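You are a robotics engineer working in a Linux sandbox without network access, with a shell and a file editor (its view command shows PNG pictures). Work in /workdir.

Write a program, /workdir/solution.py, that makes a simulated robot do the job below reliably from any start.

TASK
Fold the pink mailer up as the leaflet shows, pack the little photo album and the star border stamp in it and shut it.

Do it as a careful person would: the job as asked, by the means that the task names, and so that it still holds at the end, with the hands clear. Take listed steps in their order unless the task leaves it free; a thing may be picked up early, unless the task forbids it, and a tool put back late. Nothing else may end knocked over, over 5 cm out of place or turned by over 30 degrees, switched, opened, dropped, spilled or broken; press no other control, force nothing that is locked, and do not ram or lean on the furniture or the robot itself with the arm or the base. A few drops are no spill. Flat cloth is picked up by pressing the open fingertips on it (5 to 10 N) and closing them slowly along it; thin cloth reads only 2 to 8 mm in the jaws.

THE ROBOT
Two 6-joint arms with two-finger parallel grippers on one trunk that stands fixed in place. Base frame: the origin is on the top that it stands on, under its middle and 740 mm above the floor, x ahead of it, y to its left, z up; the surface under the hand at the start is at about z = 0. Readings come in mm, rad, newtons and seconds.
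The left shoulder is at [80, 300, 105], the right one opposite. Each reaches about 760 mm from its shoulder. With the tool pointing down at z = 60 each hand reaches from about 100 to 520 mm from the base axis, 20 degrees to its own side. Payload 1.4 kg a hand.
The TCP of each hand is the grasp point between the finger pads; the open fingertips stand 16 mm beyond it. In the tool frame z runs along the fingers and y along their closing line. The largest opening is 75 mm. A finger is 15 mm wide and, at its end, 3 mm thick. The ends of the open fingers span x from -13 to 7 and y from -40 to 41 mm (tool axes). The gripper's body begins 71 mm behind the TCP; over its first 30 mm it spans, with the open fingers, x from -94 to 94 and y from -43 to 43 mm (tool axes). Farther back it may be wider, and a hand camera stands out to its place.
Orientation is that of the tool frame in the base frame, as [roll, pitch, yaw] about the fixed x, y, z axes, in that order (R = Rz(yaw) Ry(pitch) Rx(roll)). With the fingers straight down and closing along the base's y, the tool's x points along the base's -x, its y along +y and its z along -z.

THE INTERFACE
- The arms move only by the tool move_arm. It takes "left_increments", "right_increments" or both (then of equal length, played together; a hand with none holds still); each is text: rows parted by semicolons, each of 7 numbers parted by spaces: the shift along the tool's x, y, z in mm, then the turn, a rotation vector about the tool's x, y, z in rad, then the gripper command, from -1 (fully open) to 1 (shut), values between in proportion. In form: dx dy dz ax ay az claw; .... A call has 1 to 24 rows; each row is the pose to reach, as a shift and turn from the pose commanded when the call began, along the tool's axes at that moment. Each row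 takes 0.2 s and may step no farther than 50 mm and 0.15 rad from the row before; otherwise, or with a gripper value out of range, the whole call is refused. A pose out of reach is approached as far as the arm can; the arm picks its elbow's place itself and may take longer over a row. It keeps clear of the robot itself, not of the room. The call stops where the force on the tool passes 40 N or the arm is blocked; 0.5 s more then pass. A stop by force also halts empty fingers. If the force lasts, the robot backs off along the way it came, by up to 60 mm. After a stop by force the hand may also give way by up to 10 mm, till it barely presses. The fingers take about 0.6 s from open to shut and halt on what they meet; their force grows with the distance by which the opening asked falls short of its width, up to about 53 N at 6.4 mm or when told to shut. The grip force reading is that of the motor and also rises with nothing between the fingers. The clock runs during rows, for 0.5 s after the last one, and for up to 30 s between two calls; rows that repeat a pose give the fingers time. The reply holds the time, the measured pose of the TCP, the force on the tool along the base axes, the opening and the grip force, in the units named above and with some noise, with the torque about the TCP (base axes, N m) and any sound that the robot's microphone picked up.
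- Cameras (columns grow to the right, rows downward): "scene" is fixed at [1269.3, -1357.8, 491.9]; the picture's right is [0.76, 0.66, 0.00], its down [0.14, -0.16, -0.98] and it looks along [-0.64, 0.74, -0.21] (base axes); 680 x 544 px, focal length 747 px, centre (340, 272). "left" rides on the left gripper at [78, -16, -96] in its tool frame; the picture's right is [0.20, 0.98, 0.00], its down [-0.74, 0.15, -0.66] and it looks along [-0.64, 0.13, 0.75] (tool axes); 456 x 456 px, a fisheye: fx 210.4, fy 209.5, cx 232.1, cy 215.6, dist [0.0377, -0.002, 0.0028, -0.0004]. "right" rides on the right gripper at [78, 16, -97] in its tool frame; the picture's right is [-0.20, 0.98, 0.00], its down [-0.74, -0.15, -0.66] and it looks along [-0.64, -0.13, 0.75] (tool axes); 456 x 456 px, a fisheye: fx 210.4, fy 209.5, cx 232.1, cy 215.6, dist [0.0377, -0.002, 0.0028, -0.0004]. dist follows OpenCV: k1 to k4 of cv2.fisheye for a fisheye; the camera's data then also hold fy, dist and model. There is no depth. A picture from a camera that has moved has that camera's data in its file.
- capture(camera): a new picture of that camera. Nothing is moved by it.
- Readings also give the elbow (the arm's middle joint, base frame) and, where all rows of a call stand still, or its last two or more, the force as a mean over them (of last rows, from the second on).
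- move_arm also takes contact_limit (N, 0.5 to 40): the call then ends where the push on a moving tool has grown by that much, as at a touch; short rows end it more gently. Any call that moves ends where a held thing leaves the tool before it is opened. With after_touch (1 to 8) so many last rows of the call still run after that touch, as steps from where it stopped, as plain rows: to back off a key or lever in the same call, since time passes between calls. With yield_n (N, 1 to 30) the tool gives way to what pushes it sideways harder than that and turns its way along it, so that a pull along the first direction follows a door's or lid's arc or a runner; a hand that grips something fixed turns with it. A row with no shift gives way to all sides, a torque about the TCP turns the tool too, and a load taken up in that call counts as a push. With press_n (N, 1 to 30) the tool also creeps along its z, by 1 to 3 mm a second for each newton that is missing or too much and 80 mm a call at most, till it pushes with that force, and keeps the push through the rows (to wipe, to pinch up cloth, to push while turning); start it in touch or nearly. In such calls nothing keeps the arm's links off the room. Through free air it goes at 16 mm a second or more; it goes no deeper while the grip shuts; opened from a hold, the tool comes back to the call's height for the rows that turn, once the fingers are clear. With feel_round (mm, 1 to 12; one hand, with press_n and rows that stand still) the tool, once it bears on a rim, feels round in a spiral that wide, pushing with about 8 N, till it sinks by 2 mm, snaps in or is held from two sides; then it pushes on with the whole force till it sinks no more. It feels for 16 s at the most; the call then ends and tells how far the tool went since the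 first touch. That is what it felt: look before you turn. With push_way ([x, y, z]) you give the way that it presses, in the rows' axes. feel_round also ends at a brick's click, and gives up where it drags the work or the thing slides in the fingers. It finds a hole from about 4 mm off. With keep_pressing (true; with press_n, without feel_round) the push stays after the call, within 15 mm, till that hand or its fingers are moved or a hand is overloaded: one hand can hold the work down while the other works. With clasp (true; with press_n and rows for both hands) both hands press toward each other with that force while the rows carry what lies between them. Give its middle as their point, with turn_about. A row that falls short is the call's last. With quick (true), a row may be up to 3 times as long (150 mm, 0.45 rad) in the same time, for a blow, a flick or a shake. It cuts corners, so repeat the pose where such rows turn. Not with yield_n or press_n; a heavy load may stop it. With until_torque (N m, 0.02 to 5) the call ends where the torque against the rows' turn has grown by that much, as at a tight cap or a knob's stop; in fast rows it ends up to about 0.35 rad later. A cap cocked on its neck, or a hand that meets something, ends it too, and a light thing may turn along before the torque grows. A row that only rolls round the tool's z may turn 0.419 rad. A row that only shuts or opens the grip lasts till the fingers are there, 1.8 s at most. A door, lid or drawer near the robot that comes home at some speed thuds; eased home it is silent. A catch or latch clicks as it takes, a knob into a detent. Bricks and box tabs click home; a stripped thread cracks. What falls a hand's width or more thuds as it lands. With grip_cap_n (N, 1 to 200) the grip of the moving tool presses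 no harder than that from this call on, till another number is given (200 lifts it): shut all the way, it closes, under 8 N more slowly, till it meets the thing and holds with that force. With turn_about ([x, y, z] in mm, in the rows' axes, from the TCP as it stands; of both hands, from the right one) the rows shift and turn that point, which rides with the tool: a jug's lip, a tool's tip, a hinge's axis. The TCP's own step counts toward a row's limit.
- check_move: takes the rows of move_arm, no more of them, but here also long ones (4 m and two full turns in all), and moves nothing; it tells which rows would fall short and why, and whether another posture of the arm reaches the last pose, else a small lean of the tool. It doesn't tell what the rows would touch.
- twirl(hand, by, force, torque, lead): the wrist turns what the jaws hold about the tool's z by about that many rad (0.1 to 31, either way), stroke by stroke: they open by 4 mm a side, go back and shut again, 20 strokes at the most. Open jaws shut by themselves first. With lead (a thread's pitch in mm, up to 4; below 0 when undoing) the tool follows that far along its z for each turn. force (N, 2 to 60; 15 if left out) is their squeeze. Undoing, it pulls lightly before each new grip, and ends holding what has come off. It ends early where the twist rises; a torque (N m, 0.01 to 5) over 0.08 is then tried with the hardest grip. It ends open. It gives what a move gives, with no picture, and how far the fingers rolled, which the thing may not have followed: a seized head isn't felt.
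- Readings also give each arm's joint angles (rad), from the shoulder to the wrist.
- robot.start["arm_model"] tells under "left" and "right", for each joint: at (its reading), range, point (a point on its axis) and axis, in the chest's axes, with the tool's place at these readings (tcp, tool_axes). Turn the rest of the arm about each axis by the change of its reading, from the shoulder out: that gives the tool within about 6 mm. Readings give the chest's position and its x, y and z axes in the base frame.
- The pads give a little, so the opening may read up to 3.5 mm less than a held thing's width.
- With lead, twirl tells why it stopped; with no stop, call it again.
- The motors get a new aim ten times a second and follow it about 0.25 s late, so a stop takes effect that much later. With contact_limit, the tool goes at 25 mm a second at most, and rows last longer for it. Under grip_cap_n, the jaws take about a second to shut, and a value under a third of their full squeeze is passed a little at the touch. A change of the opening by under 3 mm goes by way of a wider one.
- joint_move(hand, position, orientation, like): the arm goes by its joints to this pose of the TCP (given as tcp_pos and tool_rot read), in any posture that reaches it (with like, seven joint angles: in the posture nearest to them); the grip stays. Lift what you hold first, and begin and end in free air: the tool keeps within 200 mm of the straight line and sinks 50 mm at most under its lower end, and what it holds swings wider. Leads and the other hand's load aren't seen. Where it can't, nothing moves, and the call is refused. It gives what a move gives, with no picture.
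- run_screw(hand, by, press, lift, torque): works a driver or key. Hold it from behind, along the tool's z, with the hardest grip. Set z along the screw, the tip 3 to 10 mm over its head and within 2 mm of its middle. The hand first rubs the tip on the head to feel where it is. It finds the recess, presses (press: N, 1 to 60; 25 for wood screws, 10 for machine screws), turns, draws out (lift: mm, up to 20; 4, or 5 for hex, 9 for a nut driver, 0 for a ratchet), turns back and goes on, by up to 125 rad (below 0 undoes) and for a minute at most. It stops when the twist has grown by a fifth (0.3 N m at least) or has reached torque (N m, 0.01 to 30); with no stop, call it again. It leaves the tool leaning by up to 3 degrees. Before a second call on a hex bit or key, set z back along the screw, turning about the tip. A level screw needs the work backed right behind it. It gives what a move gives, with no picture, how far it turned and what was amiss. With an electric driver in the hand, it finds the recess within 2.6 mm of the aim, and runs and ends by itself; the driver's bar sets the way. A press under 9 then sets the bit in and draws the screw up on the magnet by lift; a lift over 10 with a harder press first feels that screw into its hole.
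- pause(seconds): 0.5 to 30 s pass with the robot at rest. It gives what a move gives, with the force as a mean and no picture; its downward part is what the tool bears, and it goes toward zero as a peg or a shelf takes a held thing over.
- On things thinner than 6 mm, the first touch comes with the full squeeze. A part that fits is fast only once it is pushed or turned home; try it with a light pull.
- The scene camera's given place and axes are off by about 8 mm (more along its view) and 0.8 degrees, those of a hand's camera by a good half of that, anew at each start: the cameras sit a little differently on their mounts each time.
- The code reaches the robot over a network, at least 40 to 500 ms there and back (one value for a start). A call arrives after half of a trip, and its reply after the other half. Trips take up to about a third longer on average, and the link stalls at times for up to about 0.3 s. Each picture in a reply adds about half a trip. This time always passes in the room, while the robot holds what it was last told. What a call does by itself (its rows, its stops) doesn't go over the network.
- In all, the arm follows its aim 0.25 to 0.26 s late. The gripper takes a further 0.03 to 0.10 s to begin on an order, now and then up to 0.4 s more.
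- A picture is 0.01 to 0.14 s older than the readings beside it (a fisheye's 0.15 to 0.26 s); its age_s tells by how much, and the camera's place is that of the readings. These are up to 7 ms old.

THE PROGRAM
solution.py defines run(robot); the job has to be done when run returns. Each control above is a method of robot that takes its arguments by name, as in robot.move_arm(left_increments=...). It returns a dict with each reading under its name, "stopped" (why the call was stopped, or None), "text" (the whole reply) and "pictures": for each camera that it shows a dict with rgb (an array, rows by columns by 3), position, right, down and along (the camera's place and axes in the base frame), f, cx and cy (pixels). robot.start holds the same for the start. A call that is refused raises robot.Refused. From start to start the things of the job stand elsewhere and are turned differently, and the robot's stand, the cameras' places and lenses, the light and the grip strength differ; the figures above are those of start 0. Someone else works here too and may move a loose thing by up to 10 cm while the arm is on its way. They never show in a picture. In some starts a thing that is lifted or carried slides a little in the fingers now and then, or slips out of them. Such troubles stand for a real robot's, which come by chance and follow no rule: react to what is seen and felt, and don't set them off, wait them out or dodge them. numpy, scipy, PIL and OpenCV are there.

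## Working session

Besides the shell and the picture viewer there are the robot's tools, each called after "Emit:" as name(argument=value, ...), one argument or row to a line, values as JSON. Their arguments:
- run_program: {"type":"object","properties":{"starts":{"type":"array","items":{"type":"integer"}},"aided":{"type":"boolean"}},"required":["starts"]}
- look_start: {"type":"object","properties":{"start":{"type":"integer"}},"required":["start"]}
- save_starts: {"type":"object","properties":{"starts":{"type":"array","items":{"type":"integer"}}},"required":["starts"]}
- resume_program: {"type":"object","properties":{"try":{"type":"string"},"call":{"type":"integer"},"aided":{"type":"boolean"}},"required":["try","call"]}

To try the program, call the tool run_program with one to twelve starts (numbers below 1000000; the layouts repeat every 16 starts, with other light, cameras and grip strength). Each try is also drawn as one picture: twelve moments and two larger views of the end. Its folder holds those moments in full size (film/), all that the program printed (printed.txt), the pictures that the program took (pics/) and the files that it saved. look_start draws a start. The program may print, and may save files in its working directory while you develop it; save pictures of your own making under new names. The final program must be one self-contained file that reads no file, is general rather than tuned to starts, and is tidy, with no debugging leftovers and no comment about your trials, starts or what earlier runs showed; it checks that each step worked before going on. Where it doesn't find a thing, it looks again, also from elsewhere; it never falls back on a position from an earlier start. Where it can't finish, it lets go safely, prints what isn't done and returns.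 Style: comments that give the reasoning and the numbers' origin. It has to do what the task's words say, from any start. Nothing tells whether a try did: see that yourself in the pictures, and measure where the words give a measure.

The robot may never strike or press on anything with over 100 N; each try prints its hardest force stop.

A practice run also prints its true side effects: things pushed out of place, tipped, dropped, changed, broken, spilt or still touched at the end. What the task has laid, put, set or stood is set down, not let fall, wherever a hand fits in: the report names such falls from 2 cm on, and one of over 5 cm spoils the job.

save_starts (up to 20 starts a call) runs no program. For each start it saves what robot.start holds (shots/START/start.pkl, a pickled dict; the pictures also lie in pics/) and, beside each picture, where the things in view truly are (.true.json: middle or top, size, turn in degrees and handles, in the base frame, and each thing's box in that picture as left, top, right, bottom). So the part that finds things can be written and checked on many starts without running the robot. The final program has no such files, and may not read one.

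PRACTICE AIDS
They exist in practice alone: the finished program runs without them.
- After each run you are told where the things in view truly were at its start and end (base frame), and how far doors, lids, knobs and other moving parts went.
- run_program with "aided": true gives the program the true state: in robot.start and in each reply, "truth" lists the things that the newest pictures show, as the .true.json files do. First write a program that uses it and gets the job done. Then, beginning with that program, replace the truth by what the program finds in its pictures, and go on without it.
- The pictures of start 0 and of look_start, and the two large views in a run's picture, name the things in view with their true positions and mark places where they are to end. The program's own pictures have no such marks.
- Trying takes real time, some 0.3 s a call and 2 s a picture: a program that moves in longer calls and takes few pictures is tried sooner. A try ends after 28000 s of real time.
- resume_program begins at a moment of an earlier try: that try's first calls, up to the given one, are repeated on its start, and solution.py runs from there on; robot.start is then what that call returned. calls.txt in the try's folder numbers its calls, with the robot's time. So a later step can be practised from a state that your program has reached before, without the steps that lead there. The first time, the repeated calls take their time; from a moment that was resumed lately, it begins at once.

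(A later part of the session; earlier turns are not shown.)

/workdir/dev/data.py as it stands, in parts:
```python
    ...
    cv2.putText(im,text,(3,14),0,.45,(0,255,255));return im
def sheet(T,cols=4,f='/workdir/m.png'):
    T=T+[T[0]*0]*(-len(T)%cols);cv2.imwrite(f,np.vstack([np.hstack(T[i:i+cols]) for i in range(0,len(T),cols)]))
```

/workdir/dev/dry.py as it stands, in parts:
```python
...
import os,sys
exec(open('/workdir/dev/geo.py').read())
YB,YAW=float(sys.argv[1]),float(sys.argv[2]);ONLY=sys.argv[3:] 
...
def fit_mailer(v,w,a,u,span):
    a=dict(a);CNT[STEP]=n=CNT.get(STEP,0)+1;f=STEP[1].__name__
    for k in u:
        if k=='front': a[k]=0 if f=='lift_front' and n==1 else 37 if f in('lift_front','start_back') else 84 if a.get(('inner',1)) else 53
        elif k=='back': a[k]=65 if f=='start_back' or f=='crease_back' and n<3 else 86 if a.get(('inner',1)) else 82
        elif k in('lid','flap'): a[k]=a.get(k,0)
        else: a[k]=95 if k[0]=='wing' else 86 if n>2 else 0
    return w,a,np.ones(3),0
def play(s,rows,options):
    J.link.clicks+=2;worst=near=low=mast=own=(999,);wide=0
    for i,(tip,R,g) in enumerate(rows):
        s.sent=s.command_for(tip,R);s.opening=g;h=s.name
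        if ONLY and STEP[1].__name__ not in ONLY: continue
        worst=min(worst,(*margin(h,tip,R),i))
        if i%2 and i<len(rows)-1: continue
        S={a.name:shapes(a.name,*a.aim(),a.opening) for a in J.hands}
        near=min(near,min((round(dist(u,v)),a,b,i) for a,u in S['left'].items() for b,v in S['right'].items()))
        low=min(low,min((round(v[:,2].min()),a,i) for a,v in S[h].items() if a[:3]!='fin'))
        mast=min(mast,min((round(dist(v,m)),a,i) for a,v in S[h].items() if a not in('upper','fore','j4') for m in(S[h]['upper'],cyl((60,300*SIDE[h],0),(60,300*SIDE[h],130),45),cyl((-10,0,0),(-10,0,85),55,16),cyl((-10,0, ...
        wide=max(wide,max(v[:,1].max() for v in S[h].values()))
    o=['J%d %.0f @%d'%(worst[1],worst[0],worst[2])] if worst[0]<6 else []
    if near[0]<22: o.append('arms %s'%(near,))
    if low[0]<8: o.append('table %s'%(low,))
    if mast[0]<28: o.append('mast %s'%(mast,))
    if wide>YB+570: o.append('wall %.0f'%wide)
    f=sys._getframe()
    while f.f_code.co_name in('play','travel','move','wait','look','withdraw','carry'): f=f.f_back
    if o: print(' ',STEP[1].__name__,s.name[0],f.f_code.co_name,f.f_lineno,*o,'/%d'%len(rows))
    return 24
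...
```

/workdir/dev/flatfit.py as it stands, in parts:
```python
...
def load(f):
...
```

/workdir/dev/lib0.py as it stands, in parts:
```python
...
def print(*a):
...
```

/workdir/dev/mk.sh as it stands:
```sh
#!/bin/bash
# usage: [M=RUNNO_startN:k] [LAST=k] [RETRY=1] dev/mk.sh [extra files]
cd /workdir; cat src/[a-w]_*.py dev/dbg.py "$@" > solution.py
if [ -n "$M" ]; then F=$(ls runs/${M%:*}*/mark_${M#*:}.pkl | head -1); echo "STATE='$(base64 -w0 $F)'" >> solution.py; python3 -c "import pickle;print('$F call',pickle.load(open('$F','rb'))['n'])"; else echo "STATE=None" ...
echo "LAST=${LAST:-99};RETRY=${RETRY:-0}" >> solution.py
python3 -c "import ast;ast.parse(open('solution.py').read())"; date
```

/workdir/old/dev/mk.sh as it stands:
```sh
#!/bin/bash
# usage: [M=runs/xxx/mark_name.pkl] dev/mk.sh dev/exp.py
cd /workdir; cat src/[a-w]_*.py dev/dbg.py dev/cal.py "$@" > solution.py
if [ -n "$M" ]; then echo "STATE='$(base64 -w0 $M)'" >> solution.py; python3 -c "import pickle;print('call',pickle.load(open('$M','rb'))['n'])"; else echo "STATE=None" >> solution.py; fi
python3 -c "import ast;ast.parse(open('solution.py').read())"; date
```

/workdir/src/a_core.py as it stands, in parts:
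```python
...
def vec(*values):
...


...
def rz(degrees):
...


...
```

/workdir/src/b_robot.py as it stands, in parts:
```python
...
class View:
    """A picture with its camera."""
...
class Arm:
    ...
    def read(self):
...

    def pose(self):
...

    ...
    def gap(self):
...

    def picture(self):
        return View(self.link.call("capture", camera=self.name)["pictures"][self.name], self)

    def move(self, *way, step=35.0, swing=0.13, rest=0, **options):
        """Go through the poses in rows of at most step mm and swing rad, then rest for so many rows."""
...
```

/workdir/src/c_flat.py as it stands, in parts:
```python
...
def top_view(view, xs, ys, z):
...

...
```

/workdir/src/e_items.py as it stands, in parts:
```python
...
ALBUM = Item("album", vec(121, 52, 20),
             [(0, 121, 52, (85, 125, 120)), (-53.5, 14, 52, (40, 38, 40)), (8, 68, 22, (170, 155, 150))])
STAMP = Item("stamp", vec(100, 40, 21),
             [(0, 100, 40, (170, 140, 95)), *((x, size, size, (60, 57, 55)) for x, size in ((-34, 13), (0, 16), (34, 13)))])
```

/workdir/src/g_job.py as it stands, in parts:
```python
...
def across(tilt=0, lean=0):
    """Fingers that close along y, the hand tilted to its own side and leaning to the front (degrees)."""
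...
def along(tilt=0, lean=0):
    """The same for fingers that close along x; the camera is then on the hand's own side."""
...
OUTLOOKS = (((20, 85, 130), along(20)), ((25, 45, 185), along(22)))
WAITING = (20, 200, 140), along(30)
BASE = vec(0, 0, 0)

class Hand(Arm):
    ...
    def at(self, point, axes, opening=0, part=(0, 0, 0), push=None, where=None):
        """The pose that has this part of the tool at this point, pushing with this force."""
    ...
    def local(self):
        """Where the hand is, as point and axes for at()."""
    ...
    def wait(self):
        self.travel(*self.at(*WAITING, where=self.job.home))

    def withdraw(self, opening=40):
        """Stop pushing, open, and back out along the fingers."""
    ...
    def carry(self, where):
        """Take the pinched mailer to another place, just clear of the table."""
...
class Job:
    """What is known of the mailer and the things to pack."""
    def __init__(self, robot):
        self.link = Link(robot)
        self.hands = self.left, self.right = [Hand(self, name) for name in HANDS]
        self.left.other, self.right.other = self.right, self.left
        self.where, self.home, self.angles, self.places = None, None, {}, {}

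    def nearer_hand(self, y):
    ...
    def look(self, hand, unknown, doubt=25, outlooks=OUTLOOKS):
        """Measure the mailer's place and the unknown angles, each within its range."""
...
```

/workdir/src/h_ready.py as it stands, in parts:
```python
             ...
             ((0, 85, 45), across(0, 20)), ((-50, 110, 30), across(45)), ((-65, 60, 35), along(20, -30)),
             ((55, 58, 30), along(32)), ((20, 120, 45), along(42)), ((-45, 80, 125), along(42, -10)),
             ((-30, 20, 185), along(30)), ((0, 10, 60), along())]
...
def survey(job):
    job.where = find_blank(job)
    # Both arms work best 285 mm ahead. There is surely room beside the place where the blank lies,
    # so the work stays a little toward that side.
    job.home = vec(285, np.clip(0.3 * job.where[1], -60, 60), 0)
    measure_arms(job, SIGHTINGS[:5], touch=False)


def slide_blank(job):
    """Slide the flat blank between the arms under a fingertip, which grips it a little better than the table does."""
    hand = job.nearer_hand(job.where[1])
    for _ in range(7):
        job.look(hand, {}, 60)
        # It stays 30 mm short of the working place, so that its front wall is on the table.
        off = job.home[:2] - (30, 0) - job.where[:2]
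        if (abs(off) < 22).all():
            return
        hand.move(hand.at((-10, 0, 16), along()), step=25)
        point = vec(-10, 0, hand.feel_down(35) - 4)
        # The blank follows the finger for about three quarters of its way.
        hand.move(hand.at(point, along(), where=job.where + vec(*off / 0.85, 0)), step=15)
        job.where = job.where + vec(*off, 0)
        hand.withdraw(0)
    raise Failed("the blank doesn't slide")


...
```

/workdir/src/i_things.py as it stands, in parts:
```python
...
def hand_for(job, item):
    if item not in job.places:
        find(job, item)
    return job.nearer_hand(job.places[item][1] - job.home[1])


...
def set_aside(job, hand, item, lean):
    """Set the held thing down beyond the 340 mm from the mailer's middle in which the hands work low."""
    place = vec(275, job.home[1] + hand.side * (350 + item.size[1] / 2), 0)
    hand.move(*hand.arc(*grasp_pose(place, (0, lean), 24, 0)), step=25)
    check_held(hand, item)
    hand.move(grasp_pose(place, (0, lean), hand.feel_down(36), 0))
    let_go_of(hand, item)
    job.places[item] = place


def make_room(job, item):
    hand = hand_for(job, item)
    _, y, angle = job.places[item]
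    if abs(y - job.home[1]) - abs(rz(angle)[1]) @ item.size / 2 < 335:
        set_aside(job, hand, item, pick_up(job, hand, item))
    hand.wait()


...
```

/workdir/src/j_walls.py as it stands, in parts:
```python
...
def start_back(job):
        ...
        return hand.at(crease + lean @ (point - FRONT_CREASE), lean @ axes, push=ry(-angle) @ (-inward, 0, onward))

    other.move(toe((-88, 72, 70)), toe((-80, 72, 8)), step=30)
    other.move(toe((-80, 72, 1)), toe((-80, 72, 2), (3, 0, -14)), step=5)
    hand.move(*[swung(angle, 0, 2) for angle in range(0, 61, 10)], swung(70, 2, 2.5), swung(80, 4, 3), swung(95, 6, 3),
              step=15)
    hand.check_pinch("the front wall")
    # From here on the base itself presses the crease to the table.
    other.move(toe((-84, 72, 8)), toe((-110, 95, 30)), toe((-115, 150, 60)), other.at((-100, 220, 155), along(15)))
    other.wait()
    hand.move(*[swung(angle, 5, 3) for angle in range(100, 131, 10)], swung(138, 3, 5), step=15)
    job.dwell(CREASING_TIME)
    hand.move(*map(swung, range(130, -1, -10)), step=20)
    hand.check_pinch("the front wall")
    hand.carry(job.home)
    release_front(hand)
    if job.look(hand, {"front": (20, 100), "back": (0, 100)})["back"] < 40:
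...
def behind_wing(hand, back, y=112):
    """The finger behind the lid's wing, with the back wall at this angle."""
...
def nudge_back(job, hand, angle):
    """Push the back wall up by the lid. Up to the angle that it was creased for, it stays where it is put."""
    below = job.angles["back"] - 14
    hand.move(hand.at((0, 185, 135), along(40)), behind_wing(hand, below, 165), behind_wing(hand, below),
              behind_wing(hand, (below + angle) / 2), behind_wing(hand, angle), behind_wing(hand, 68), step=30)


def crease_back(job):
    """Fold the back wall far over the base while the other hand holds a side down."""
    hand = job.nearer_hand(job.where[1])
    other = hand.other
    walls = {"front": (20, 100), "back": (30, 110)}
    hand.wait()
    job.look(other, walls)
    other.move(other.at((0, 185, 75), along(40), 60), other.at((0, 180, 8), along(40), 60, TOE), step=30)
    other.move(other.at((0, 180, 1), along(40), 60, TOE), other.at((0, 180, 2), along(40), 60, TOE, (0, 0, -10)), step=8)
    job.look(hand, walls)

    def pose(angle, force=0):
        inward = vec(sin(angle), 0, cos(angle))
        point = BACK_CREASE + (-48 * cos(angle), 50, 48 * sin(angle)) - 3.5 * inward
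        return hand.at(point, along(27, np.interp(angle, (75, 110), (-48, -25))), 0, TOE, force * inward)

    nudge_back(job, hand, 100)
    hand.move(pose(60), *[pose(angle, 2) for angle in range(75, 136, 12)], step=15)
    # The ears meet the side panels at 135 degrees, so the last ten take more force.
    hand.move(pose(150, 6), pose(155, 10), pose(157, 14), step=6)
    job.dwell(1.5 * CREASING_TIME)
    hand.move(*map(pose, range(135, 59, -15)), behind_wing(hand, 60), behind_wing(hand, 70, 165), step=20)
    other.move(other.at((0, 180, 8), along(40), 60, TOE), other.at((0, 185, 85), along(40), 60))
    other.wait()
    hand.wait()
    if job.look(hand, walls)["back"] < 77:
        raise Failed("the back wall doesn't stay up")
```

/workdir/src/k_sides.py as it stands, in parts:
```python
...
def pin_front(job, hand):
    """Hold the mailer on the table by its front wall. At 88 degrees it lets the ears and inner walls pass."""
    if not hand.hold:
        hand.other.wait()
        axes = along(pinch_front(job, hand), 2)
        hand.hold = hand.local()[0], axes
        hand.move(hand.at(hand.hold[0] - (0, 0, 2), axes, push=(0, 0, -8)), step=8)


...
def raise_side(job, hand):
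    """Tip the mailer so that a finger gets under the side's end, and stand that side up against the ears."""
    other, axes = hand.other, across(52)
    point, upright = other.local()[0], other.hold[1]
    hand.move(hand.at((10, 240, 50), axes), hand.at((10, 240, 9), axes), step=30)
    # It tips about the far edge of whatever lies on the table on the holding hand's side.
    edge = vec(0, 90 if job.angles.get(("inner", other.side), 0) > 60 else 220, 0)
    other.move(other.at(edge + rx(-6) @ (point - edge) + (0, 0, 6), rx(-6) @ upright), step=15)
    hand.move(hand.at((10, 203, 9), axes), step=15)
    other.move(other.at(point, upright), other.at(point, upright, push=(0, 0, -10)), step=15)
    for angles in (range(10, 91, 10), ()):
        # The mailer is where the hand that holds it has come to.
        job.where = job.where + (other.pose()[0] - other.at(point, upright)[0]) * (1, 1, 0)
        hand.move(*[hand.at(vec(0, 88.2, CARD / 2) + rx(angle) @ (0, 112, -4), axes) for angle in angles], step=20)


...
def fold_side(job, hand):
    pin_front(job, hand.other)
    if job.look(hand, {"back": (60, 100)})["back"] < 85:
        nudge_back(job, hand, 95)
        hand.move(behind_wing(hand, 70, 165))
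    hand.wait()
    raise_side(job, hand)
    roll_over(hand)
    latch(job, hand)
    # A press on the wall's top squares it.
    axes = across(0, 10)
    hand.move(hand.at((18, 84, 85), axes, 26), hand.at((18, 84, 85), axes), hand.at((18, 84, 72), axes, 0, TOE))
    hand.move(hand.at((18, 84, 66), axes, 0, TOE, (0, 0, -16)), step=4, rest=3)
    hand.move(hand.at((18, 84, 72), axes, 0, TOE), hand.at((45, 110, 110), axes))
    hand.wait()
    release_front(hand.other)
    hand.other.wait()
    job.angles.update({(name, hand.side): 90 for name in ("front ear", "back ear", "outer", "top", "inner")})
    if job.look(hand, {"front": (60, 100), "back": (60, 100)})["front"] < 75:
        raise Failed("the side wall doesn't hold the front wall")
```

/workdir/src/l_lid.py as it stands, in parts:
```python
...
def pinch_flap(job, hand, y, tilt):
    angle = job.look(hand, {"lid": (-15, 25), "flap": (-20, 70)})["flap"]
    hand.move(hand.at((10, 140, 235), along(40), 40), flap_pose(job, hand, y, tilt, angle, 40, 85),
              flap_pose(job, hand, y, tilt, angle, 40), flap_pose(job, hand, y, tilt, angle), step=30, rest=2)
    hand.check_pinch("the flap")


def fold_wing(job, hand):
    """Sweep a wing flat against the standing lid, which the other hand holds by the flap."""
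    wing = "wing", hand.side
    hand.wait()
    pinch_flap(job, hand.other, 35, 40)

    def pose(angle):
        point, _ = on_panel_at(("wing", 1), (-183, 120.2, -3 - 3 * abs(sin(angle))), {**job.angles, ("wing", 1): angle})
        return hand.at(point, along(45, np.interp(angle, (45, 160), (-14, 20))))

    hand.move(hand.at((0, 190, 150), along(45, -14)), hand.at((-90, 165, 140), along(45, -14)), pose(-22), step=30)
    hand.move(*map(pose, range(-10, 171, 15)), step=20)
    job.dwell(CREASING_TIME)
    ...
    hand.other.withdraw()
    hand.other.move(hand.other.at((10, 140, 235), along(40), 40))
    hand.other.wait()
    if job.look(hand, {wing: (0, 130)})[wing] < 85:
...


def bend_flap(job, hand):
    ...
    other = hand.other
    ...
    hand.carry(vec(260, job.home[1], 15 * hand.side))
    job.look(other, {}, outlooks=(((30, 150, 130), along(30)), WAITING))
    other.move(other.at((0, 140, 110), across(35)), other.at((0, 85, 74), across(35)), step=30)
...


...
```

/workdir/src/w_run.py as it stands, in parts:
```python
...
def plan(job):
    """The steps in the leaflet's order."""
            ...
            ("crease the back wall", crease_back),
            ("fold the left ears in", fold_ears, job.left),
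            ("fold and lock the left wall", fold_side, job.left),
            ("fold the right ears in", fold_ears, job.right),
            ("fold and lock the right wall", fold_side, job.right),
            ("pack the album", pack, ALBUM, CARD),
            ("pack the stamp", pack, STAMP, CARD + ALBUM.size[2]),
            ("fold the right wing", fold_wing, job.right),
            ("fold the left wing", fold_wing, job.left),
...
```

```bash
cd /workdir && cat old/dev/st.py
```

```text
HOME=vec(290,0,0)
class Job:
    def __init__(s,robot):
        s.bot=Robot(Spy(robot));s.w=None;s.ang={}
    def W(s,p,R,g=None,at=vec(0,0,0),w=None):
        w=s.w if w is None else w;M=rz(w[2]);return placed(w,p)-M@R@at,M@R,g
    def local(s,h):
        p,R=s.bot.pose(h);M=rz(-s.w[2]);return M@(p-(s.w[0],s.w[1],0)),M@R
    def see(s,tag,*cams,keep=False):
        o=rep(s.bot,tag,*cams);s.ang.update(o)
        if not keep: s.w=where_true(s.bot)
        return o
    def st(s,h,tag=''):
        M=rz(-s.w[2]);log('   ',tag,h[0],s.local(h)[0],'err',M@(s.bot.pose(h)[0]-s.bot.aim(h)[0]),'rot',M@np.degrees(turn_of(s.bot.pose(h)[1]@s.bot.aim(h)[1].T)),'F',M@s.bot.force(h),'gap',s.bot.gap(h))
def along_x(h): return rz(-90*SIDE[h])@DOWN
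def pad(h,g): return vec(0,-SIDE[h]*g/2,0)   # pad on the -x side
def s_cal(J): J.w=do_cal(J.bot)
def s_front(J,h='right'):
    bot=J.bot;Y=40*SIDE[h];R0=along_x(h);I=pad(h,75);W=J.W
    for k in range(6):
        bot.move(h,W((49,Y,60),R0,75,I));a=J.see('look',h).get('F',0)
        if a>28: break
        R=ry(2.5)@R0;z=-7
        bot.move(h,W((49,Y,9),R,75,I),W((49,Y,z),R,75,I),step=10);J.st(h)
        bot.move(h,(None,None,50),rest=1,grip_cap_n=14);J.st(h)
        T=(6,12,20) if a<4 else (10,20,30,40,50,58)
        bot.move(h,*[W((49-5*sin(t),Y,z-8*sin(t)**2),ry(-t)@R0,45,I) for t in T],swing=.1);J.st(h);J.see('rolled',h,keep=True)
        if J.ang['F']>60: bot.link.pause(seconds=8)
        bot.move(h,W((49,Y,5),ry(-T[-1])@R0,75,I),W((44,Y,30),ry(-T[-1]*.8)@R0,75,I))
def hold_axes(h): return rx(-32*SIDE[h])@along_x(h)
def press(J,h,P,F): return (*pushing(h,P[0],P[1],rz(J.w[2])@vec(*F)),P[2])
def s_grip(J,h='right',y=58):
    bot=J.bot;Y=y*SIDE[h];R=hold_axes(h);W=J.W;a=J.ang['F'];lean=np.interp(a,(35,60),(20,0))
    def P(k):
        g=75*(1-k)+3*k;return W((53+2*k,Y,17),ry(lean*(1-k))@R,g,pad(h,g))
    bot.move(h,W((62,Y+25*SIDE[h],80),ry(lean)@R,75,pad(h,75)),*[P(k) for k in np.linspace(0,1,11)],step=12,rest=2,grip_cap_n=25);J.st(h)
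    bot.move(h,(None,None,0),rest=1,grip_cap_n=200);J.st(h);J.see('gripped',h)
def carry(J,h,w,dz=-2):
    bot=J.bot;p,R=J.local(h)
    bot.move(h,J.W(p+(0,0,6),R),J.W(p+(0,0,6),R,w=w),J.W(p+(0,0,dz),R,w=w),step=15,swing=.06);J.w=w;J.see('carried',h,'scene');J.st(h)
def s_back(J,h='right',o='left'):
    bot=J.bot;p,R=J.local(h);carry(J,h,vec(330,-20,3),0);H=vec(56.5,0,1.5);W=J.W
    RL=ry(-30)@rx(-18)@along_x(o)
    bot.move(o,W((-88,72,50),RL,0,TOE),W((-80,72,8),RL,0,TOE));bot.move(o,W((-80,72,1),RL,0,TOE),press(J,o,W((-80,72,2),RL,0,TOE),(3,0,-14)),step=5);J.st(o)
    def P(th,c=0,f=0):
        t=np.interp(th,(0,90,145),(0,12,48));u=vec(cos(th),0,sin(th));q=vec(-56.5,0,1.5)+113*u
        return press(J,h,W(q+ry(-t)@(p-H),ry(-t)@R),-c*u+f*vec(-u[2],0,u[0]))
    bot.move(h,*[P(t,0,2) for t in range(0,61,10)],P(70,2,2.5),P(80,4,3),P(95,6,3),step=15);J.st(h);J.st(o);J.see('95','scene',keep=True)
    bot.move(o,W((-84,72,8),RL,0,TOE),W((-110,95,30),RL,0,TOE),W((-115,150,60),RL,0,TOE),W((-110,250,150),along_x(o),0))
    J.see('left','scene',keep=True);J.st(h)
    bot.move(h,*[P(t,5,3) for t in range(100,131,10)],step=15);J.st(h);J.see('130','scene',keep=True)
    for t,c,f in ((138,3,5),(140,7,8),(141,11,11)):
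        bot.move(h,P(t,c,f),step=15);J.st(h)
        if J.see(str(t),o,'scene',keep=True).get('L',0)>3: break
    bot.link.pause(seconds=25)
    bot.move(h,*[P(t) for t in range(130,-1,-10)],step=20);J.st(h);J.see('down',h,'scene')
    carry(J,h,HOME)
def stages(robot,*fs):
    J=Job(robot)
    if STATE: J.__dict__.update(restore(J.bot))
    for f in fs:
        log('==',f.__name__)
        try: f(J)
        except Exception as e:
            import traceback;log('FAIL',repr(e),[(t.name,t.lineno) for t in traceback.extract_tb(e.__traceback__)][1:4]);return
        mark(J.bot,f.__name__[2:],**{k:v for k,v in J.__dict__.items() if k!='bot'})
def across(h,tilt=0): return rx(-tilt*SIDE[h])@DOWN
def s_ears(J,h='left',o='right'):
    bot=J.bot;W=J.W;s=SIDE[h]
    p,R=J.local(o);bot.move(o,press(J,o,W(p-(0,0,2),R),(0,0,-8)));J.see('pressed',o);J.st(o)
    def E(k,e,z,r=38):
        d=3+(4,8)[k<0]*abs(cos(e));return vec(k*(56.5-r*sin(e)+d*cos(e)),s*(85+r*cos(e)+d*sin(e)),z)
    R=rx(-42*s)@along_x(h)
    bot.move(h,W((0,s*190,150),R,0),W(E(1,-25,100),R,0),*[W(E(1,e,32),R) for e in range(-25,156,15)],step=20);J.st(h);J.see('fe',h,o,keep=True)
    bot.link.pause(seconds=8)
    bot.move(h,*[W(E(1,e,32),R) for e in (130,100,70)],W((0,s*150,90),R));J.see('fe free',h,o)
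    R=across(h,45)
    bot.move(h,W((-30,s*155,40),R),W((-84,s*148,16),R),W((-84,s*128,16),R),step=25)
    bot.move(h,*[W(E(-1,e,16),R) for e in range(-20,91,10)],step=15);J.st(h);J.see('be90',o,keep=True)
    bot.move(h,*[W(E(-1,e,14,np.interp(e,(90,155),(34,42))),rz(s*np.interp(e,(90,155),(0,15)))@R) for e in (100,115,130,145,155)],step=15);J.st(h);J.see('be',h,o,keep=True)
    bot.link.pause(seconds=8)
    bot.move(h,*[W(E(-1,e,16),R) for e in (130,100,70)],W((-20,s*150,60),R));J.see('be free',h,o,'scene')
def s_raise(J,h='left',o='right'):
    bot=J.bot;W=J.W;s=SIDE[h];R=across(h,52)
    bot.move(h,W((-50,s*160,115),R),W((-105,s*145,120),R),W((-105,s*118,120),R),W((-58,s*118,120),R),W((-75,s*150,120),R),W((10,s*250,40),R),W((10,s*250,9),R));J.see('Bup',o)
    p,S=J.local(o);M=rx(5*s);c=vec(0,-s*220,0)
    bot.move(o,W(c+M@(p-c)+(0,0,6),M@S));J.see('tipped',o,h,keep=True);J.st(o)
    bot.move(h,W((10,s*203,9),R),step=15)
    S=ry(2)@hold_axes(o);bot.move(o,W(p,S),press(J,o,W(p,S),(0,0,-10)));J.see('down',o,h);J.st(o)
    bot.move(h,*[W((0,s*(88.2+112*cos(a)+4*sin(a)),1.5+112*sin(a)-4*cos(a)),R) for a in range(10,91,10)],step=20);J.see('up',h,o,'scene');J.st(h)
def s_roll(J,h='left',o='right'):
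    bot=J.bot;W=J.W;s=SIDE[h]
    def P(b):
        r=np.interp(b,(0,90,135,180),(48,45,36,27));t=np.interp(b,(0,90,135,180),(52,15,0,0));l=np.interp(b,(0,70),(0,20))
        y=np.interp(b,(0,180),(88,81.4))-r*sin(b)+2*cos(b);z=65+r*cos(b)+2*sin(b);g=max(0,np.interp(b,(0,60,115,150,180),(90,106,104,94,92))-y)
        return W((-4,s*y,z),rx(-t*s)@ry(l)@DOWN,g,vec(0,-s*g/2,0))
    bot.move(h,*map(P,range(15,106,15)),step=10,swing=.1);J.see('105',h,o,keep=True);J.st(h)
    if h=='right': bot.move(o,wall_hold(J,o,0),wall_hold(J,o,30),wall_hold(J,o,30,78),W((20,-s*110,100),across(o,25),0));J.see('let go',h,o,keep=True)
    bot.move(h,P(120),P(135),step=10,swing=.1);J.see('135',h,o,keep=True);J.st(h)
    def Q(t,g): return W((-7+25*np.tan(np.radians(20)),s*90.5,63),rx(t*s)@ry(20)@DOWN,g,vec(0,s*g/2,-25/cos(20)))
    bot.move(h,Q(8,40),Q(9,27),step=10,swing=.1);J.see('28',h,o,keep=True);J.st(h)
    bot.move(h,Q(9,27),Q(9,21),Q(6,16),Q(3,12),Q(0,8),Q(-1,4),rest=1,grip_cap_n=200);J.see('pinch',h,o,keep=True);J.st(h)
    for k in range(1,2):
        bot.move(h,*[(*Q(t,10+.45*t)[:2],0) for t in (0,4,8,11)],rest=2,grip_cap_n=15);J.see('roll',h,keep=True);J.st(h)
        bot.move(h,Q(6,26),Q(-4,26),rest=1,grip_cap_n=200);J.see('open',h,o,keep=True)
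        if k==0: bot.move(h,(*Q(-4,10)[:2],0),rest=2,grip_cap_n=15);J.see('again',h,keep=True);J.st(h)
def s_seat(J,h='left',o='right'):
    bot=J.bot;W=J.W;s=SIDE[h];R=ry(10)@DOWN
    bot.move(h,W((18,s*84,85),R,26),W((18,s*84,85),R,0),W((18,s*84,72),R,0,TOE))
    for f in (8,16):
        bot.move(h,press(J,h,W((18,s*84,66),R,0,TOE),(0,0,-f)),step=4);J.see('seat',h,o,keep=True);J.st(h)
    bot.move(h,W((18,s*84,85),R,0));J.see('free',h,o)
def wall_hold(J,h,g=0,z=45): return J.W((6,SIDE[h]*84.8,z),ry(15)@DOWN,g)
def s_swap(J,h='left',o='right'):
    bot=J.bot;W=J.W;s=SIDE[h];p,S=J.local(o)
    bot.move(o,W(p+(0,0,2),S),W(p+(0,0,2),S,40),W(p+(0,-s*45,75),S,40),W((20,-s*190,150),S,0));J.see('let go',h)
    bot.move(h,wall_hold(J,h,30,75),wall_hold(J,h,30),wall_hold(J,h),rest=2,grip_cap_n=200);J.see('held',h,o,'scene');J.st(h)
def s_ears2(J): s_ears(J,'right','left')
def s_raise2(J,h='right',o='left'):
    bot=J.bot;W=J.W;s=SIDE[h];R=across(h,52)
    bot.move(h,W((10,s*250,40),R),W((10,s*250,9),R))
    p,S=J.local(o);M=rx(6*s);c=vec(0,-s*90,0)
    bot.move(o,W(c+M@(p-c)+(0,0,6),M@S));J.see('tipped',o,h,keep=True);J.st(o)
    bot.move(h,W((10,s*203,9),R),step=15)
    bot.move(o,W(p,S),press(J,o,W(p,S),(0,0,-10)));J.see('down',o,h);J.st(o)
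    for A in (range(10,31,10),range(40,91,10)):
        bot.move(h,*[W((0,s*(88.2+112*cos(a)+4*sin(a)),1.5+112*sin(a)-4*cos(a)),R) for a in A],step=20);J.see('up',h,o,'scene',keep=True);J.st(h);J.st(o)
def s_roll2(J): s_roll(J,'right','left')
def s_seat2(J): s_seat(J,'right','left')
def s_over(J,h='left',o='right'):
    bot=J.bot;W=J.W;s=SIDE[h]
    def Q(b,y): M=ry(b-90);return W(vec(-56.5,0,1.5)+M@vec(-6,s*y,120),M@rx(-45*s)@along_x(h),0)
    bot.move(h,Q(54,112),Q(75,112),Q(100,112),Q(66,112));J.see('Bup',o)
    p,S=J.local(o);T=rx(40*s)@along_x(o)
    bot.move(o,W(p+(12,0,0),S,60),W(p+(12,-s*50,75),S,60),W((0,-s*185,75),T,60),W((0,-s*180,8),T,60,TOE));J.see('let go',o)
    bot.move(o,press(J,o,W((0,-s*180,2),T,60,TOE),(0,0,-10)),step=8);J.st(o)
    def P(b,f=0):
        n=vec(sin(b),0,cos(b));return press(J,h,W(vec(-56.5-48*cos(b),s*50,1.5+48*sin(b))-3.5*n,ry(np.interp(b,(75,110),(-48,-25)))@rx(-27*s)@along_x(h),0,TOE),f*n)
    bot.move(h,P(60),*[P(b,2) for b in range(75,136,12)],step=15);J.see('135',o,'scene',keep=True);J.st(h)
    for b,f in((150,6),(155,10),(157,14)):
        bot.move(h,P(b,f),step=8);J.st(h)
        if J.see(str(b),h,'scene',keep=True).get('B',0)>152: break
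    bot.link.pause(seconds=12)
    bot.move(h,*[P(b) for b in range(135,59,-15)],Q(60,112),Q(70,160),step=20)
    bot.move(o,W((0,-s*185,85),T,60));J.see('free',o,h,'scene')
def rest(h,g=0): return vec(330,SIDE[h]*290,130),ry(-15)@rz(-45*SIDE[h])@DOWN,g
def high(J,h,g): return J.W((-10,SIDE[h]*150,235),rx(-45*SIDE[h])@ry(-20)@along_x(h),g)
def s_pack(J):
    bot=J.bot;W=J.W;floor=3
    bot.go({h:[rest(h,75)] for h in HANDS});J.see('items','scene')
    for h,it,w in(('right',ALBUM,(201,-413,134)),('left',STAMP,(283,299,150))):
        s=SIDE[h];g=it.size[1]
        for z in(90,40,0):
            c=vec(*w[:2],8);R=min((rz(w[2]+k)@DOWN for k in(0,180)),key=lambda R:abs(inverse(s,c,R)[5]));c=c+R@vec(10,0,0)
            if z: bot.move(h,(c+(0,0,z),R,75));v=bot.look(h);sc,w=it.search(v);log(it.name,sc,w,[(t['centre'],t['yaw']) for t in bot.link.truth if it.name in t['name']]);cv2.imwrite('i%d.png'%bot.link.n,v.lens['rgb'][...,::-1])
        bot.move(h,(c,R,75),(c,R,0),rest=3,grip_cap_n=25,step=20);J.st(h)
        A=along_x(h)
        bot.move(h,(c+(0,0,90),R,0),W((35,s*170,95),A,0),W((-2,s*10,85),A,0));J.see('above',h);J.st(h)
        bot.move(h,W((-2,s*10,floor+20),A,0),W((-2,s*10,floor+8),A,0),step=15);J.st(h)
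        bot.move(h,(None,None,g+8),(None,None,g+8),W((-2,s*10,80),A,g+8),W((10,s*170,100),A,75),rest(h),grip_cap_n=200);J.see('packed',h);floor+=it.size[2]
        log([(t['name'],t['centre'],t['yaw']) for t in bot.link.truth if t['name'][:4]!='pink'])
def lid_frame(J,name,L=0,f=0,B=86,w=0):
    return panel_frames({'back':B,'lid':L,'flap':f,('wing',1):w,('wing',-1):w})[name]
def flap_hold(J,h,g,f=0,y=35,t=40,out=0,L=0):
    A,b=lid_frame(J,'flap',L,f);R=A@ry(-90)@rx(-t*SIDE[h])@along_x(h)
    return J.W(A@vec(-229-22,SIDE[h]*y,1.5)+b-out*R[:,2],R,g)
def s_wing(J,h='right',o='left'):
    bot=J.bot;W=J.W;s=SIDE[h]
    bot.move(o,high(J,o,40),flap_hold(J,o,40,out=75),flap_hold(J,o,40),flap_hold(J,o,0),rest=2);J.see('held',o,h);J.st(o)
    R=rx(-45*s)@along_x(h)
    def E(w,r=43,up=0):
        A,b=lid_frame(J,('wing',s),w=w);return W(A@vec(-119-64-up,s*(77.2+r),-3-3*abs(sin(w)))+b,ry(np.interp(w,(45,160),(-14,20)))@R,0)
    bot.move(h,W((0,s*190,150),ry(-14)@R,0),W((-90,s*165,140),ry(-14)@R,0),E(-22));J.see('behind',o,h,keep=True)
    for ws in((-10,5,20,35),(50,65,80,95),(110,125,140,155,170)):
        bot.move(h,*map(E,ws),step=20);J.st(h);J.see('w%d'%ws[-1],h,'scene',keep=True);J.st(o)
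    bot.link.pause(seconds=8)
    bot.move(h,*map(E,(140,110,80)),W((0,s*170,140),R,0));J.see('free',h,'scene')
    bot.move(o,flap_hold(J,o,40),flap_hold(J,o,40,out=75),high(J,o,40),rest(o));J.see('let go',o,h,'scene')
def s_wing2(J): s_wing(J,'left','right')
def s_flap(J,h='left',o='right'):
    bot=J.bot;W=J.W;s=SIDE[h];T=across(o,35)
    k=dict(y=-10,t=48)
    bot.move(h,high(J,h,40),flap_hold(J,h,40,out=85,**k),flap_hold(J,h,40,**k),flap_hold(J,h,0,**k),rest=2);J.see('held',o,h);J.st(h)
    carry(J,h,vec(260,0,15),0)
    bot.move(o,W((0,-s*110,95),T,0),W((0,-s*85,72),T,0));bot.move(o,press(J,o,W((0,-s*85,67),T,0),(0,0,-10)),step=4);J.st(o)
    bot.move(h,*[flap_hold(J,h,0,f,**k) for f in range(10,86,15)],swing=.08);J.see('turned',o,'scene',keep=True);J.st(h)
    bot.move(h,flap_hold(J,h,0,65,**k),flap_hold(J,h,0,45,**k),flap_hold(J,h,40,42,**k),flap_hold(J,h,40,42,out=85,**k));J.see('free',o,h,'scene')
def V(J,h,L,f,a=40,d=42,up=0,y=0,t=35,B=90):
    A,b=lid_frame(J,'lid',L,f,B);p=A@vec(-229+a,y,0)+b
    A,b=lid_frame(J,'flap',L,f,B);q=A@vec(-229-d,y,0)+b
    M=ry(max(-35,np.degrees(np.arctan2(p[2]-q[2],q[0]-p[0]))));g=np.linalg.norm(p-q)
    return J.W(q+M@vec(0,0,up),M@rx(-t*SIDE[h])@along_x(h),g,TOE-pad(h,g))
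def s_close(J,h='left',o='right'):
    bot=J.bot;W=J.W;s=SIDE[h]
    bot.move(h,V(J,h,0,45,30,45,up=40,y=90,B=86),V(J,h,0,45,30,45,up=25,B=86),V(J,h,0,45,30,45,up=3,B=86));J.see('on',h,'scene',keep=True)
    bot.move(h,*[V(J,h,0,f,35,44,B=88) for f in(60,75,90,105,115)],step=12);J.see('115',h,'scene',keep=True);J.st(h)
    for Ls in((10,20),(30,40),(50,57)):
        bot.move(h,*[V(J,h,L,118) for L in Ls],step=12);J.see('L%d'%Ls[-1],h,'scene',keep=True);J.st(h)
    bot.move(h,V(J,h,64,115,d=38),V(J,h,73,105,a=34,d=24),step=8);J.see('in',h,'scene',keep=True);J.st(h)
    R=ry(-12)@rx(-30*s)@along_x(h)
    def P(L): A,b=lid_frame(J,'lid',L,0,90);return W(A@vec(-229+22,0,0)+b,R,40,TOE+pad(h,40))
    bot.move(h,P(80),P(90),step=6);J.see('90',h,'scene',keep=True);J.st(h)
    bot.move(h,press(J,h,P(92),(0,0,-6)),step=4);J.see('home',h,'scene',keep=True);J.st(h)
    bot.move(h,P(75),P(50),step=6);J.see('free',h,'scene',keep=True)
    bot.link.pause(seconds=10);J.see('later',h,'scene',keep=True)
```

```bash
cd /workdir && ls shots | tr '\n' ' '; cat > /tmp/tv.py <<'E'
exec(open('/workdir/dev/geo.py').read())
ims=[]
for s in (4,14,9,10,6,1):
    d=pickle.load(open('/workdir/shots/%d/start.pkl'%s,'rb'))
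    v=View(d['pictures']['scene'])
    xs=np.arange(-200,600,3.);ys=np.arange(-950,950,3.)
    im=np.ascontiguousarray(top_view(v,xs,ys,0)[...,::-1].astype('u1'))
    for y in range(-900,901,100):
        j=int((y+950)/3);cv2.line(im,(j,0),(j,300),(0,255,255) if y%400 else (0,0,255),1)
    for x in (0,200,400):
        i=int((x+200)/3);cv2.line(im,(0,i),(700,i),(255,0,0),1)
    cv2.putText(im,str(s),(4,16),0,.6,(0,255,0),2)
    ims.append(im)
cv2.imwrite('/workdir/m.png',np.vstack([np.hstack([ims[i],ims[i+3]]) for i in range(3)]))
E
python3 /tmp/tv.py
```

```text
0 1 10 11 12 13 14 15 2 3 4 5 6 7 8 9 
```

View /workdir/m.png

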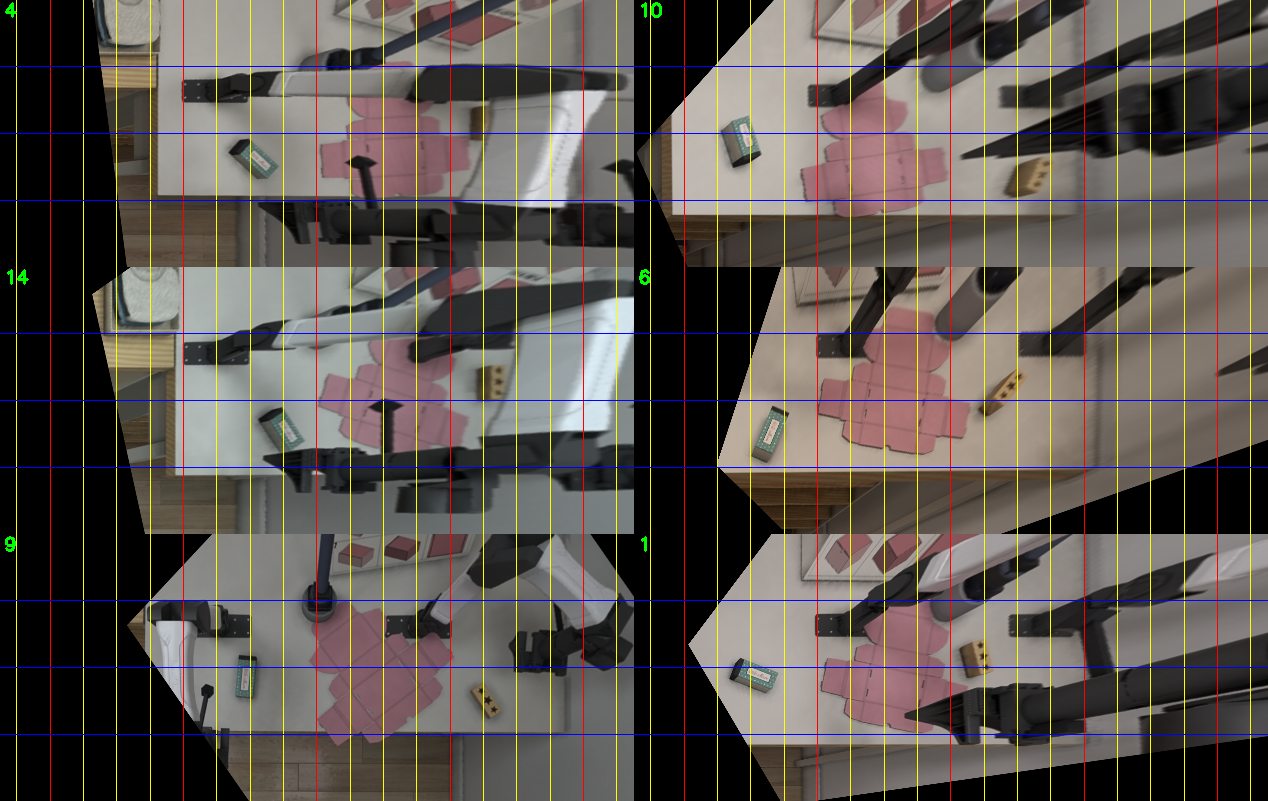

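```bash
cd /workdir && python3 - <<'E'
import re
def sub(f,a,b,n=1):
    s=open(f).read();assert a in s,(f,a);open(f,'w').write(s.replace(a,b) if n==0 else s.replace(a,b,n))
sub('src/h_ready.py','''    # Both arms work best 285 mm ahead. There is surely room beside the place where the blank lies,
    # so the work stays a little toward that side.
    job.home = vec(285, np.clip(0.3 * job.where[1], -60, 60), 0)
''','')
sub('src/g_job.py','BASE = vec(0, 0, 0)','''# The base frame as a place, and the place for the mailer at which both arms reach all that they must.
BASE, HOME = vec(0, 0, 0), vec(283, 0, 0)''')
sub('src/g_job.py','self.where, self.home, self.angles, self.places = None, None, {}, {}','self.where, self.angles, self.places = None, {}, {}')
sub('src/i_things.py','job.places[item][1] - job.home[1]','job.places[item][1]')
sub('src/i_things.py','job.home[1] + ','')
sub('src/i_things.py','y - job.home[1]','y')
sub('src/l_lid.py','job.home[1]','0')
for f in 'g_job h_ready j_walls'.split(): sub('src/%s.py'%f,'self.job.home' if f=='g_job' else 'job.home','HOME',0)
sub('dev/dry.py',"wide=max(wide,max(v[:,1].max() for v in S[h].values()))","wide=max(wide,max((round(v[:,1].max()),a,i) for a,v in S[h].items()));LOW.extend(p for v in S[h].values() for p in v if p[2]<30 and STEP[1].__name__ not in('pack','make_room','settle'))")
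sub('dev/dry.py',"wide=0","wide=(0,)")
sub('dev/dry.py',"if wide>YB+570: o.append('wall %.0f'%wide)","if wide[0]>max(YB+570,385): o.append('wall %s'%(wide,))")
sub('dev/dry.py',"CNT={}","CNT={};LOW=[]")
open('dev/dry.py','a').write('''LOW=np.array(LOW)
if len(LOW): print('low:',[(x,int(abs(LOW[abs(LOW[:,0]-x)<=10,1]).max(initial=0))) for x in range(110,420,20)])
''')
E
cat > dev/ed.py <<'E'
def sub(f,a,b,n=1):
    f=f if '/' in f else __import__('glob').glob('/workdir/src/%s*.py'%f)[0]
    s=open(f).read();assert a in s,(f,a);assert n==0 or s.count(a)==1,('many',f,a);open(f,'w').write(s.replace(a,b))
E
grep -n "home" src/*.py; time python3 dev/dry.py -190 9
```

```text
== blank -190.0 9.0
  make_room l set_aside 89 wall (424, 'j5', 13) /14
  make_room l set_aside 91 wall (424, 'j5', 0) /1
  make_room l let_go_of 82 wall (424, 'j5', 7) /8
  make_room l make_room 101 wall (410, 'j5', 0) /14
  settle r slide_blank 60 J4 4 @1 /4
  settle r slide_blank 68 arms (19, 'arm-1', 'j5', 14) /15
  settle r slide_blank 70 arms (-11, 'body', 'j5', 4) /5
  settle r slide_blank 60 arms (19, 'arm-1', 'j5', 0) /6
  settle l measure_arms 31 wall (397, 'upper', 5) /6
  start_back l start_back 91 wall (426, 'upper', 4) /10
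  crease_back r nudge_back 111 mast (-2, 'cam', 10) /24
  crease_back r crease_back 136 mast (25, 'cam', 14) /17
  fold_side l nudge_back 111 wall (492, 'upper', 17) /18
  fold_side l fold_side 94 wall (477, 'upper', 0) /2
  fold_side l fold_side 95 wall (413, 'upper', 0) /7
  fold_side l raise_side 50 wall (438, 'j5', 14) /15
  fold_side l raise_side 54 wall (423, 'j5', 0) /3
  fold_side l latch 80 J4 3 @2 /5
  fold_side l latch 82 J4 3 @0 /7
  fold_side l latch 83 J4 1 @3 /6
  fold_side l latch 84 J4 3 @0 /5
  fold_side l fold_side 101 J4 6 @1 /5
  fold_side l fold_side 103 J4 -2 @2 /3
  fold_side l fold_side 104 J4 2 @0 /22
  fold_side r latch 80 J4 4 @2 /5
  fold_side r latch 82 J4 4 @0 /7
  fold_side r latch 83 J4 3 @3 /6
  fold_side r latch 84 J4 5 @0 /5
  fold_side r fold_side 103 J4 -0 @2 /3
  fold_side r fold_side 104 J4 2 @0 /22
  pack r pack 124 arms (16, 'arm-1', 'j5', 2) /6
  pack r let_go_of 82 arms (18, 'arm-1', 'j5', 6) /9
  pack l pick_up 55 wall (430, 'fin+1', 14) /15
  pack l pick_up 65 wall (430, 'fin+1', 1) /2
  pack l pick_up 66 wall (430, 'fin+1', 0) /2
  pack l pick_up 68 wall (430, 'fin+1', 0) /7
  pack l pick_up 70 wall (424, 'j5', 1) /2
  pack l pack 115 wall (406, 'body', 0) /15
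  fold_wing l pinch_flap 22 J4 1 @3 wall (391, 'upper', 8) /15
  fold_wing l fold_wing 41 wall (391, 'upper', 4) /6
  fold_wing l fold_wing 42 J4 1 @2 /3
  fold_wing l fold_wing 43 J4 4 @0 /6
  fold_wing r pinch_flap 22 J4 3 @3 /15
  fold_wing l fold_wing 37 wall (454, 'upper', 8) /9
  fold_wing l fold_wing 38 wall (442, 'upper', 0) /13
  fold_wing r fold_wing 42 J4 3 @2 /3
  fold_wing r fold_wing 43 J4 5 @0 /6
  shut_lid l pinch_flap 22 J4 1 @3 wall (397, 'upper', 8) /16
  shut_lid l bend_flap 53 wall (387, 'upper', 2) /7
low: [(110, 0), (130, 0), (150, 0), (170, 77), (190, 141), (210, 165), (230, 165), (250, 326), (270, 333), (290, 321), (310, 232), (330, 278), (350, 302), (370, 286), (390, 333), (410, 78)]
real	0m17.432s
user	0m16.565s
sys	0m0.139s
```

```bash
cd /workdir && python3 - <<'E'
exec(open('dev/ed.py').read())
sub('g','WAITING = (20, 200, 140), along(30)','WAITING = (15, 240, 140), along(30)')
sub('g','vec(283, 0, 0)','vec(280, 0, 0)')
sub('h','along(42, -10)','along(42, -4)')
sub('i','''    """Set the held thing down beyond the 340 mm from the mailer's middle in which the hands work low."""
    place = vec(275, hand.side * (350 + item.size[1] / 2), 0)''','''    """Set the held thing down clear of the blank, where that lies and where it will be folded."""
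    place = vec(250, hand.side * (max(272, 250 + hand.side * job.where[1]) + item.size[1] / 2), 0)''')
sub('i','''    _, y, angle = job.places[item]
    if abs(y) - abs(rz(angle)[1]) @ item.size / 2 < 335:''','''    x, y, angle = job.places[item]
    half = abs(rz(angle)) @ item.size / 2
    # The fingers pass low to 245 mm from the middle, and farther ahead the gripper does to 335 mm.
    if abs(y) - half[1] < (350 if x + half[0] > 312 else 265):''')
sub('j','''toe((-115, 150, 60)), other.at((-100, 220, 155), along(15)))''','''other.at((-110, 150, 60), along(18, -10)),
               other.at((-90, 220, 155), along(15)))''')
sub('j','''    hand.carry(HOME)
    release''','''    hand.carry(HOME + (30, 0, 0))
    release''')
sub('j','behind_wing(hand, below, 165)','behind_wing(hand, below, 150)')
sub('j','behind_wing(hand, 70, 165)','behind_wing(hand, 70, 150)')
sub('k','behind_wing(hand, 70, 165)','behind_wing(hand, 70, 150)')
sub('j','''    hand = job.nearer_hand(job.where[1])
    other = hand.other
    walls''','''    hand, other = job.right, job.left
    walls''')
sub('j','along(40), 60','along(30), 60',0)
sub('k','''        hand.hold = hand.local()[0], axes
''','''        if (abs(job.where - HOME) > (8, 8, 3)).any():
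            hand.carry(HOME)
        hand.hold = hand.local()[0], axes
''')
sub('k','hand.move(hand.at((10, 240, 50), axes), hand.at((10, 240, 9), axes), step=30)','hand.move(hand.at((10, 238, 70), across(35)), hand.at((10, 238, 9), across(35)), step=30)')
sub('l','hand.move(hand.at((10, 140, 235), along(40), 40), flap_pose','hand.move(hand.at((-10, 100, 205), along(40), 40), flap_pose')
sub('l','''    hand.other.move(hand.other.at((10, 140, 235), along(40), 40))
''','')
sub('l','(-14, 20)','(-4, 20)');sub('l','along(45, -14)','along(45, -4)',0)
sub('l','''    pinch_flap(job, hand.other, 35, 40)
''','''    pinch_flap(job, hand.other, 35, 40)
    # Farther ahead, the elbow doesn't swing out so wide.
    hand.other.carry(HOME + (25, 0, 0))
    job.look(hand, {}, outlooks=BESIDE)
''')
sub('l','outlooks=(((30, 150, 130), along(30)), WAITING)','outlooks=BESIDE')
sub('g','''# The base frame as''','''BESIDE = ((30, 150, 130), along(30)), WAITING
# The base frame as''')
sub('w','''            ("fold the left ears in", fold_ears, job.left),
            ("fold and lock the left wall", fold_side, job.left),
            ("fold the right ears in", fold_ears, job.right),
            ("fold and lock the right wall", fold_side, job.right),
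''','''            ("fold the right ears in", fold_ears, job.right),
            ("fold and lock the right wall", fold_side, job.right),
            ("fold the left ears in", fold_ears, job.left),
            ("fold and lock the left wall", fold_side, job.left),
''')
open('src/w_run.py','a').write('''

def clear_hands(job):
    """Set down or let go of whatever the hands hold, and take them away from the mailer."""
    for hand in job.hands:
        hand.hold = None
        held = [item for item in (ALBUM, STAMP) if not hand.opening and abs(hand.gap() - item.size[1]) < 5]
        tip, axes = hand.pose()
        if held:
            hand.move((vec(*tip[:2], 95), axes, 0))
            hand.move(hand.at((0, 250, 95), along(), where=HOME))
            set_aside(job, hand, held[0], 0)
        elif job.where is not None and (tip[2] < 90 or hand.local()[0][1] < 170):
            hand.withdraw(max(40, hand.opening))
    for hand in job.hands:
        hand.wait()


def attempt(job, step, *arguments):
    """Each step begins with a look at how things stand, so a step that went wrong can be begun again."""
    for tries_left in (2, 1, 0):
        try:
            return step(job, *arguments)
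        except Failed as failure:
            print("Trouble: %s." % failure)
            clear_hands(job)
            if not tries_left:
                raise


def run(robot):
    job = Job(robot)
    steps = plan(job)
    while steps:
        try:
            attempt(job, *steps[0][1:])
        except Failed as failure:
            print("Stopped, as %s. Not done: %s." % (failure, "; ".join(step[0] for step in steps)))
            return
        steps.pop(0)
    print("The mailer is folded, packed and shut.")
''')
E
python3 dev/dry.py -190 9 | grep -v latch
```

```text
== blank -190.0 9.0
  survey l measure_arms 28 wall (388, 'cam', 23) /24
  survey l measure_arms 28 wall (391, 'cam', 3) /4
  make_room l make_room 103 wall (395, 'cam', 12) /18
  settle r slide_blank 60 J4 4 @1 /4
  settle l measure_arms 28 wall (391, 'cam', 8) /9
  start_back l start_back 91 wall (395, 'upper', 6) /10
  start_back l start_back 93 wall (391, 'cam', 4) /5
  start_back r start_back 94 mast (26, 'cam', 8) /9
  crease_back r nudge_back 112 mast (26, 'cam', 10) /24
  crease_back l crease_back 138 wall (391, 'cam', 5) /6
  fold_side r fold_side 103 J4 6 @1 /5
  fold_side r fold_side 105 J4 -1 @2 /3
  fold_side r fold_side 106 J4 2 @0 /24
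  fold_side l fold_side 108 wall (391, 'cam', 8) /9Traceback (most recent call last):
  File "/workdir/dev/dry.py", line 52, in <module>
    for STEP in plan(J): STEP[1](J,*STEP[2:])
                         ~~~~~~~^^^^^^^^^^^^^
  File "<string>", line 111, in fold_side
Failed: the side wall doesn't hold the front wall
```

```bash
cd /workdir && sed -i "s/a.get(('inner',1))/a.get(('inner',-1))/g; s/max(YB+570,385)/398/" dev/dry.py && sed -i 's/hand.at((45, 110, 110), axes))/hand.at((40, 115, 90), axes))/' src/k_sides.py && python3 dev/dry.py -190 9 | grep -v "latch"; LAST=7 dev/mk.sh
```

```text
== blank -190.0 9.0
  settle r slide_blank 60 J4 4 @1 /4
  start_back r start_back 94 mast (26, 'cam', 8) /9
  crease_back r nudge_back 112 mast (26, 'cam', 10) /24
  fold_side r fold_side 103 J4 6 @1 /5
  fold_side r fold_side 105 J4 4 @2 /3
  fold_side r fold_side 106 J4 5 @0 /24
  fold_side l fold_side 103 J4 6 @1 /5
  fold_side l fold_side 105 J4 4 @2 /3
  fold_side l fold_side 106 J4 5 @0 /24
  pack r pack 119 J4 4 @0 /3
low: [(110, 0), (130, 0), (150, 77), (170, 0), (190, 129), (210, 153), (230, 153), (250, 118), (270, 276), (290, 284), (310, 222), (330, 260), (350, 253), (370, 276), (390, 284), (410, 78)]
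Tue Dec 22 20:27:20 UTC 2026
```

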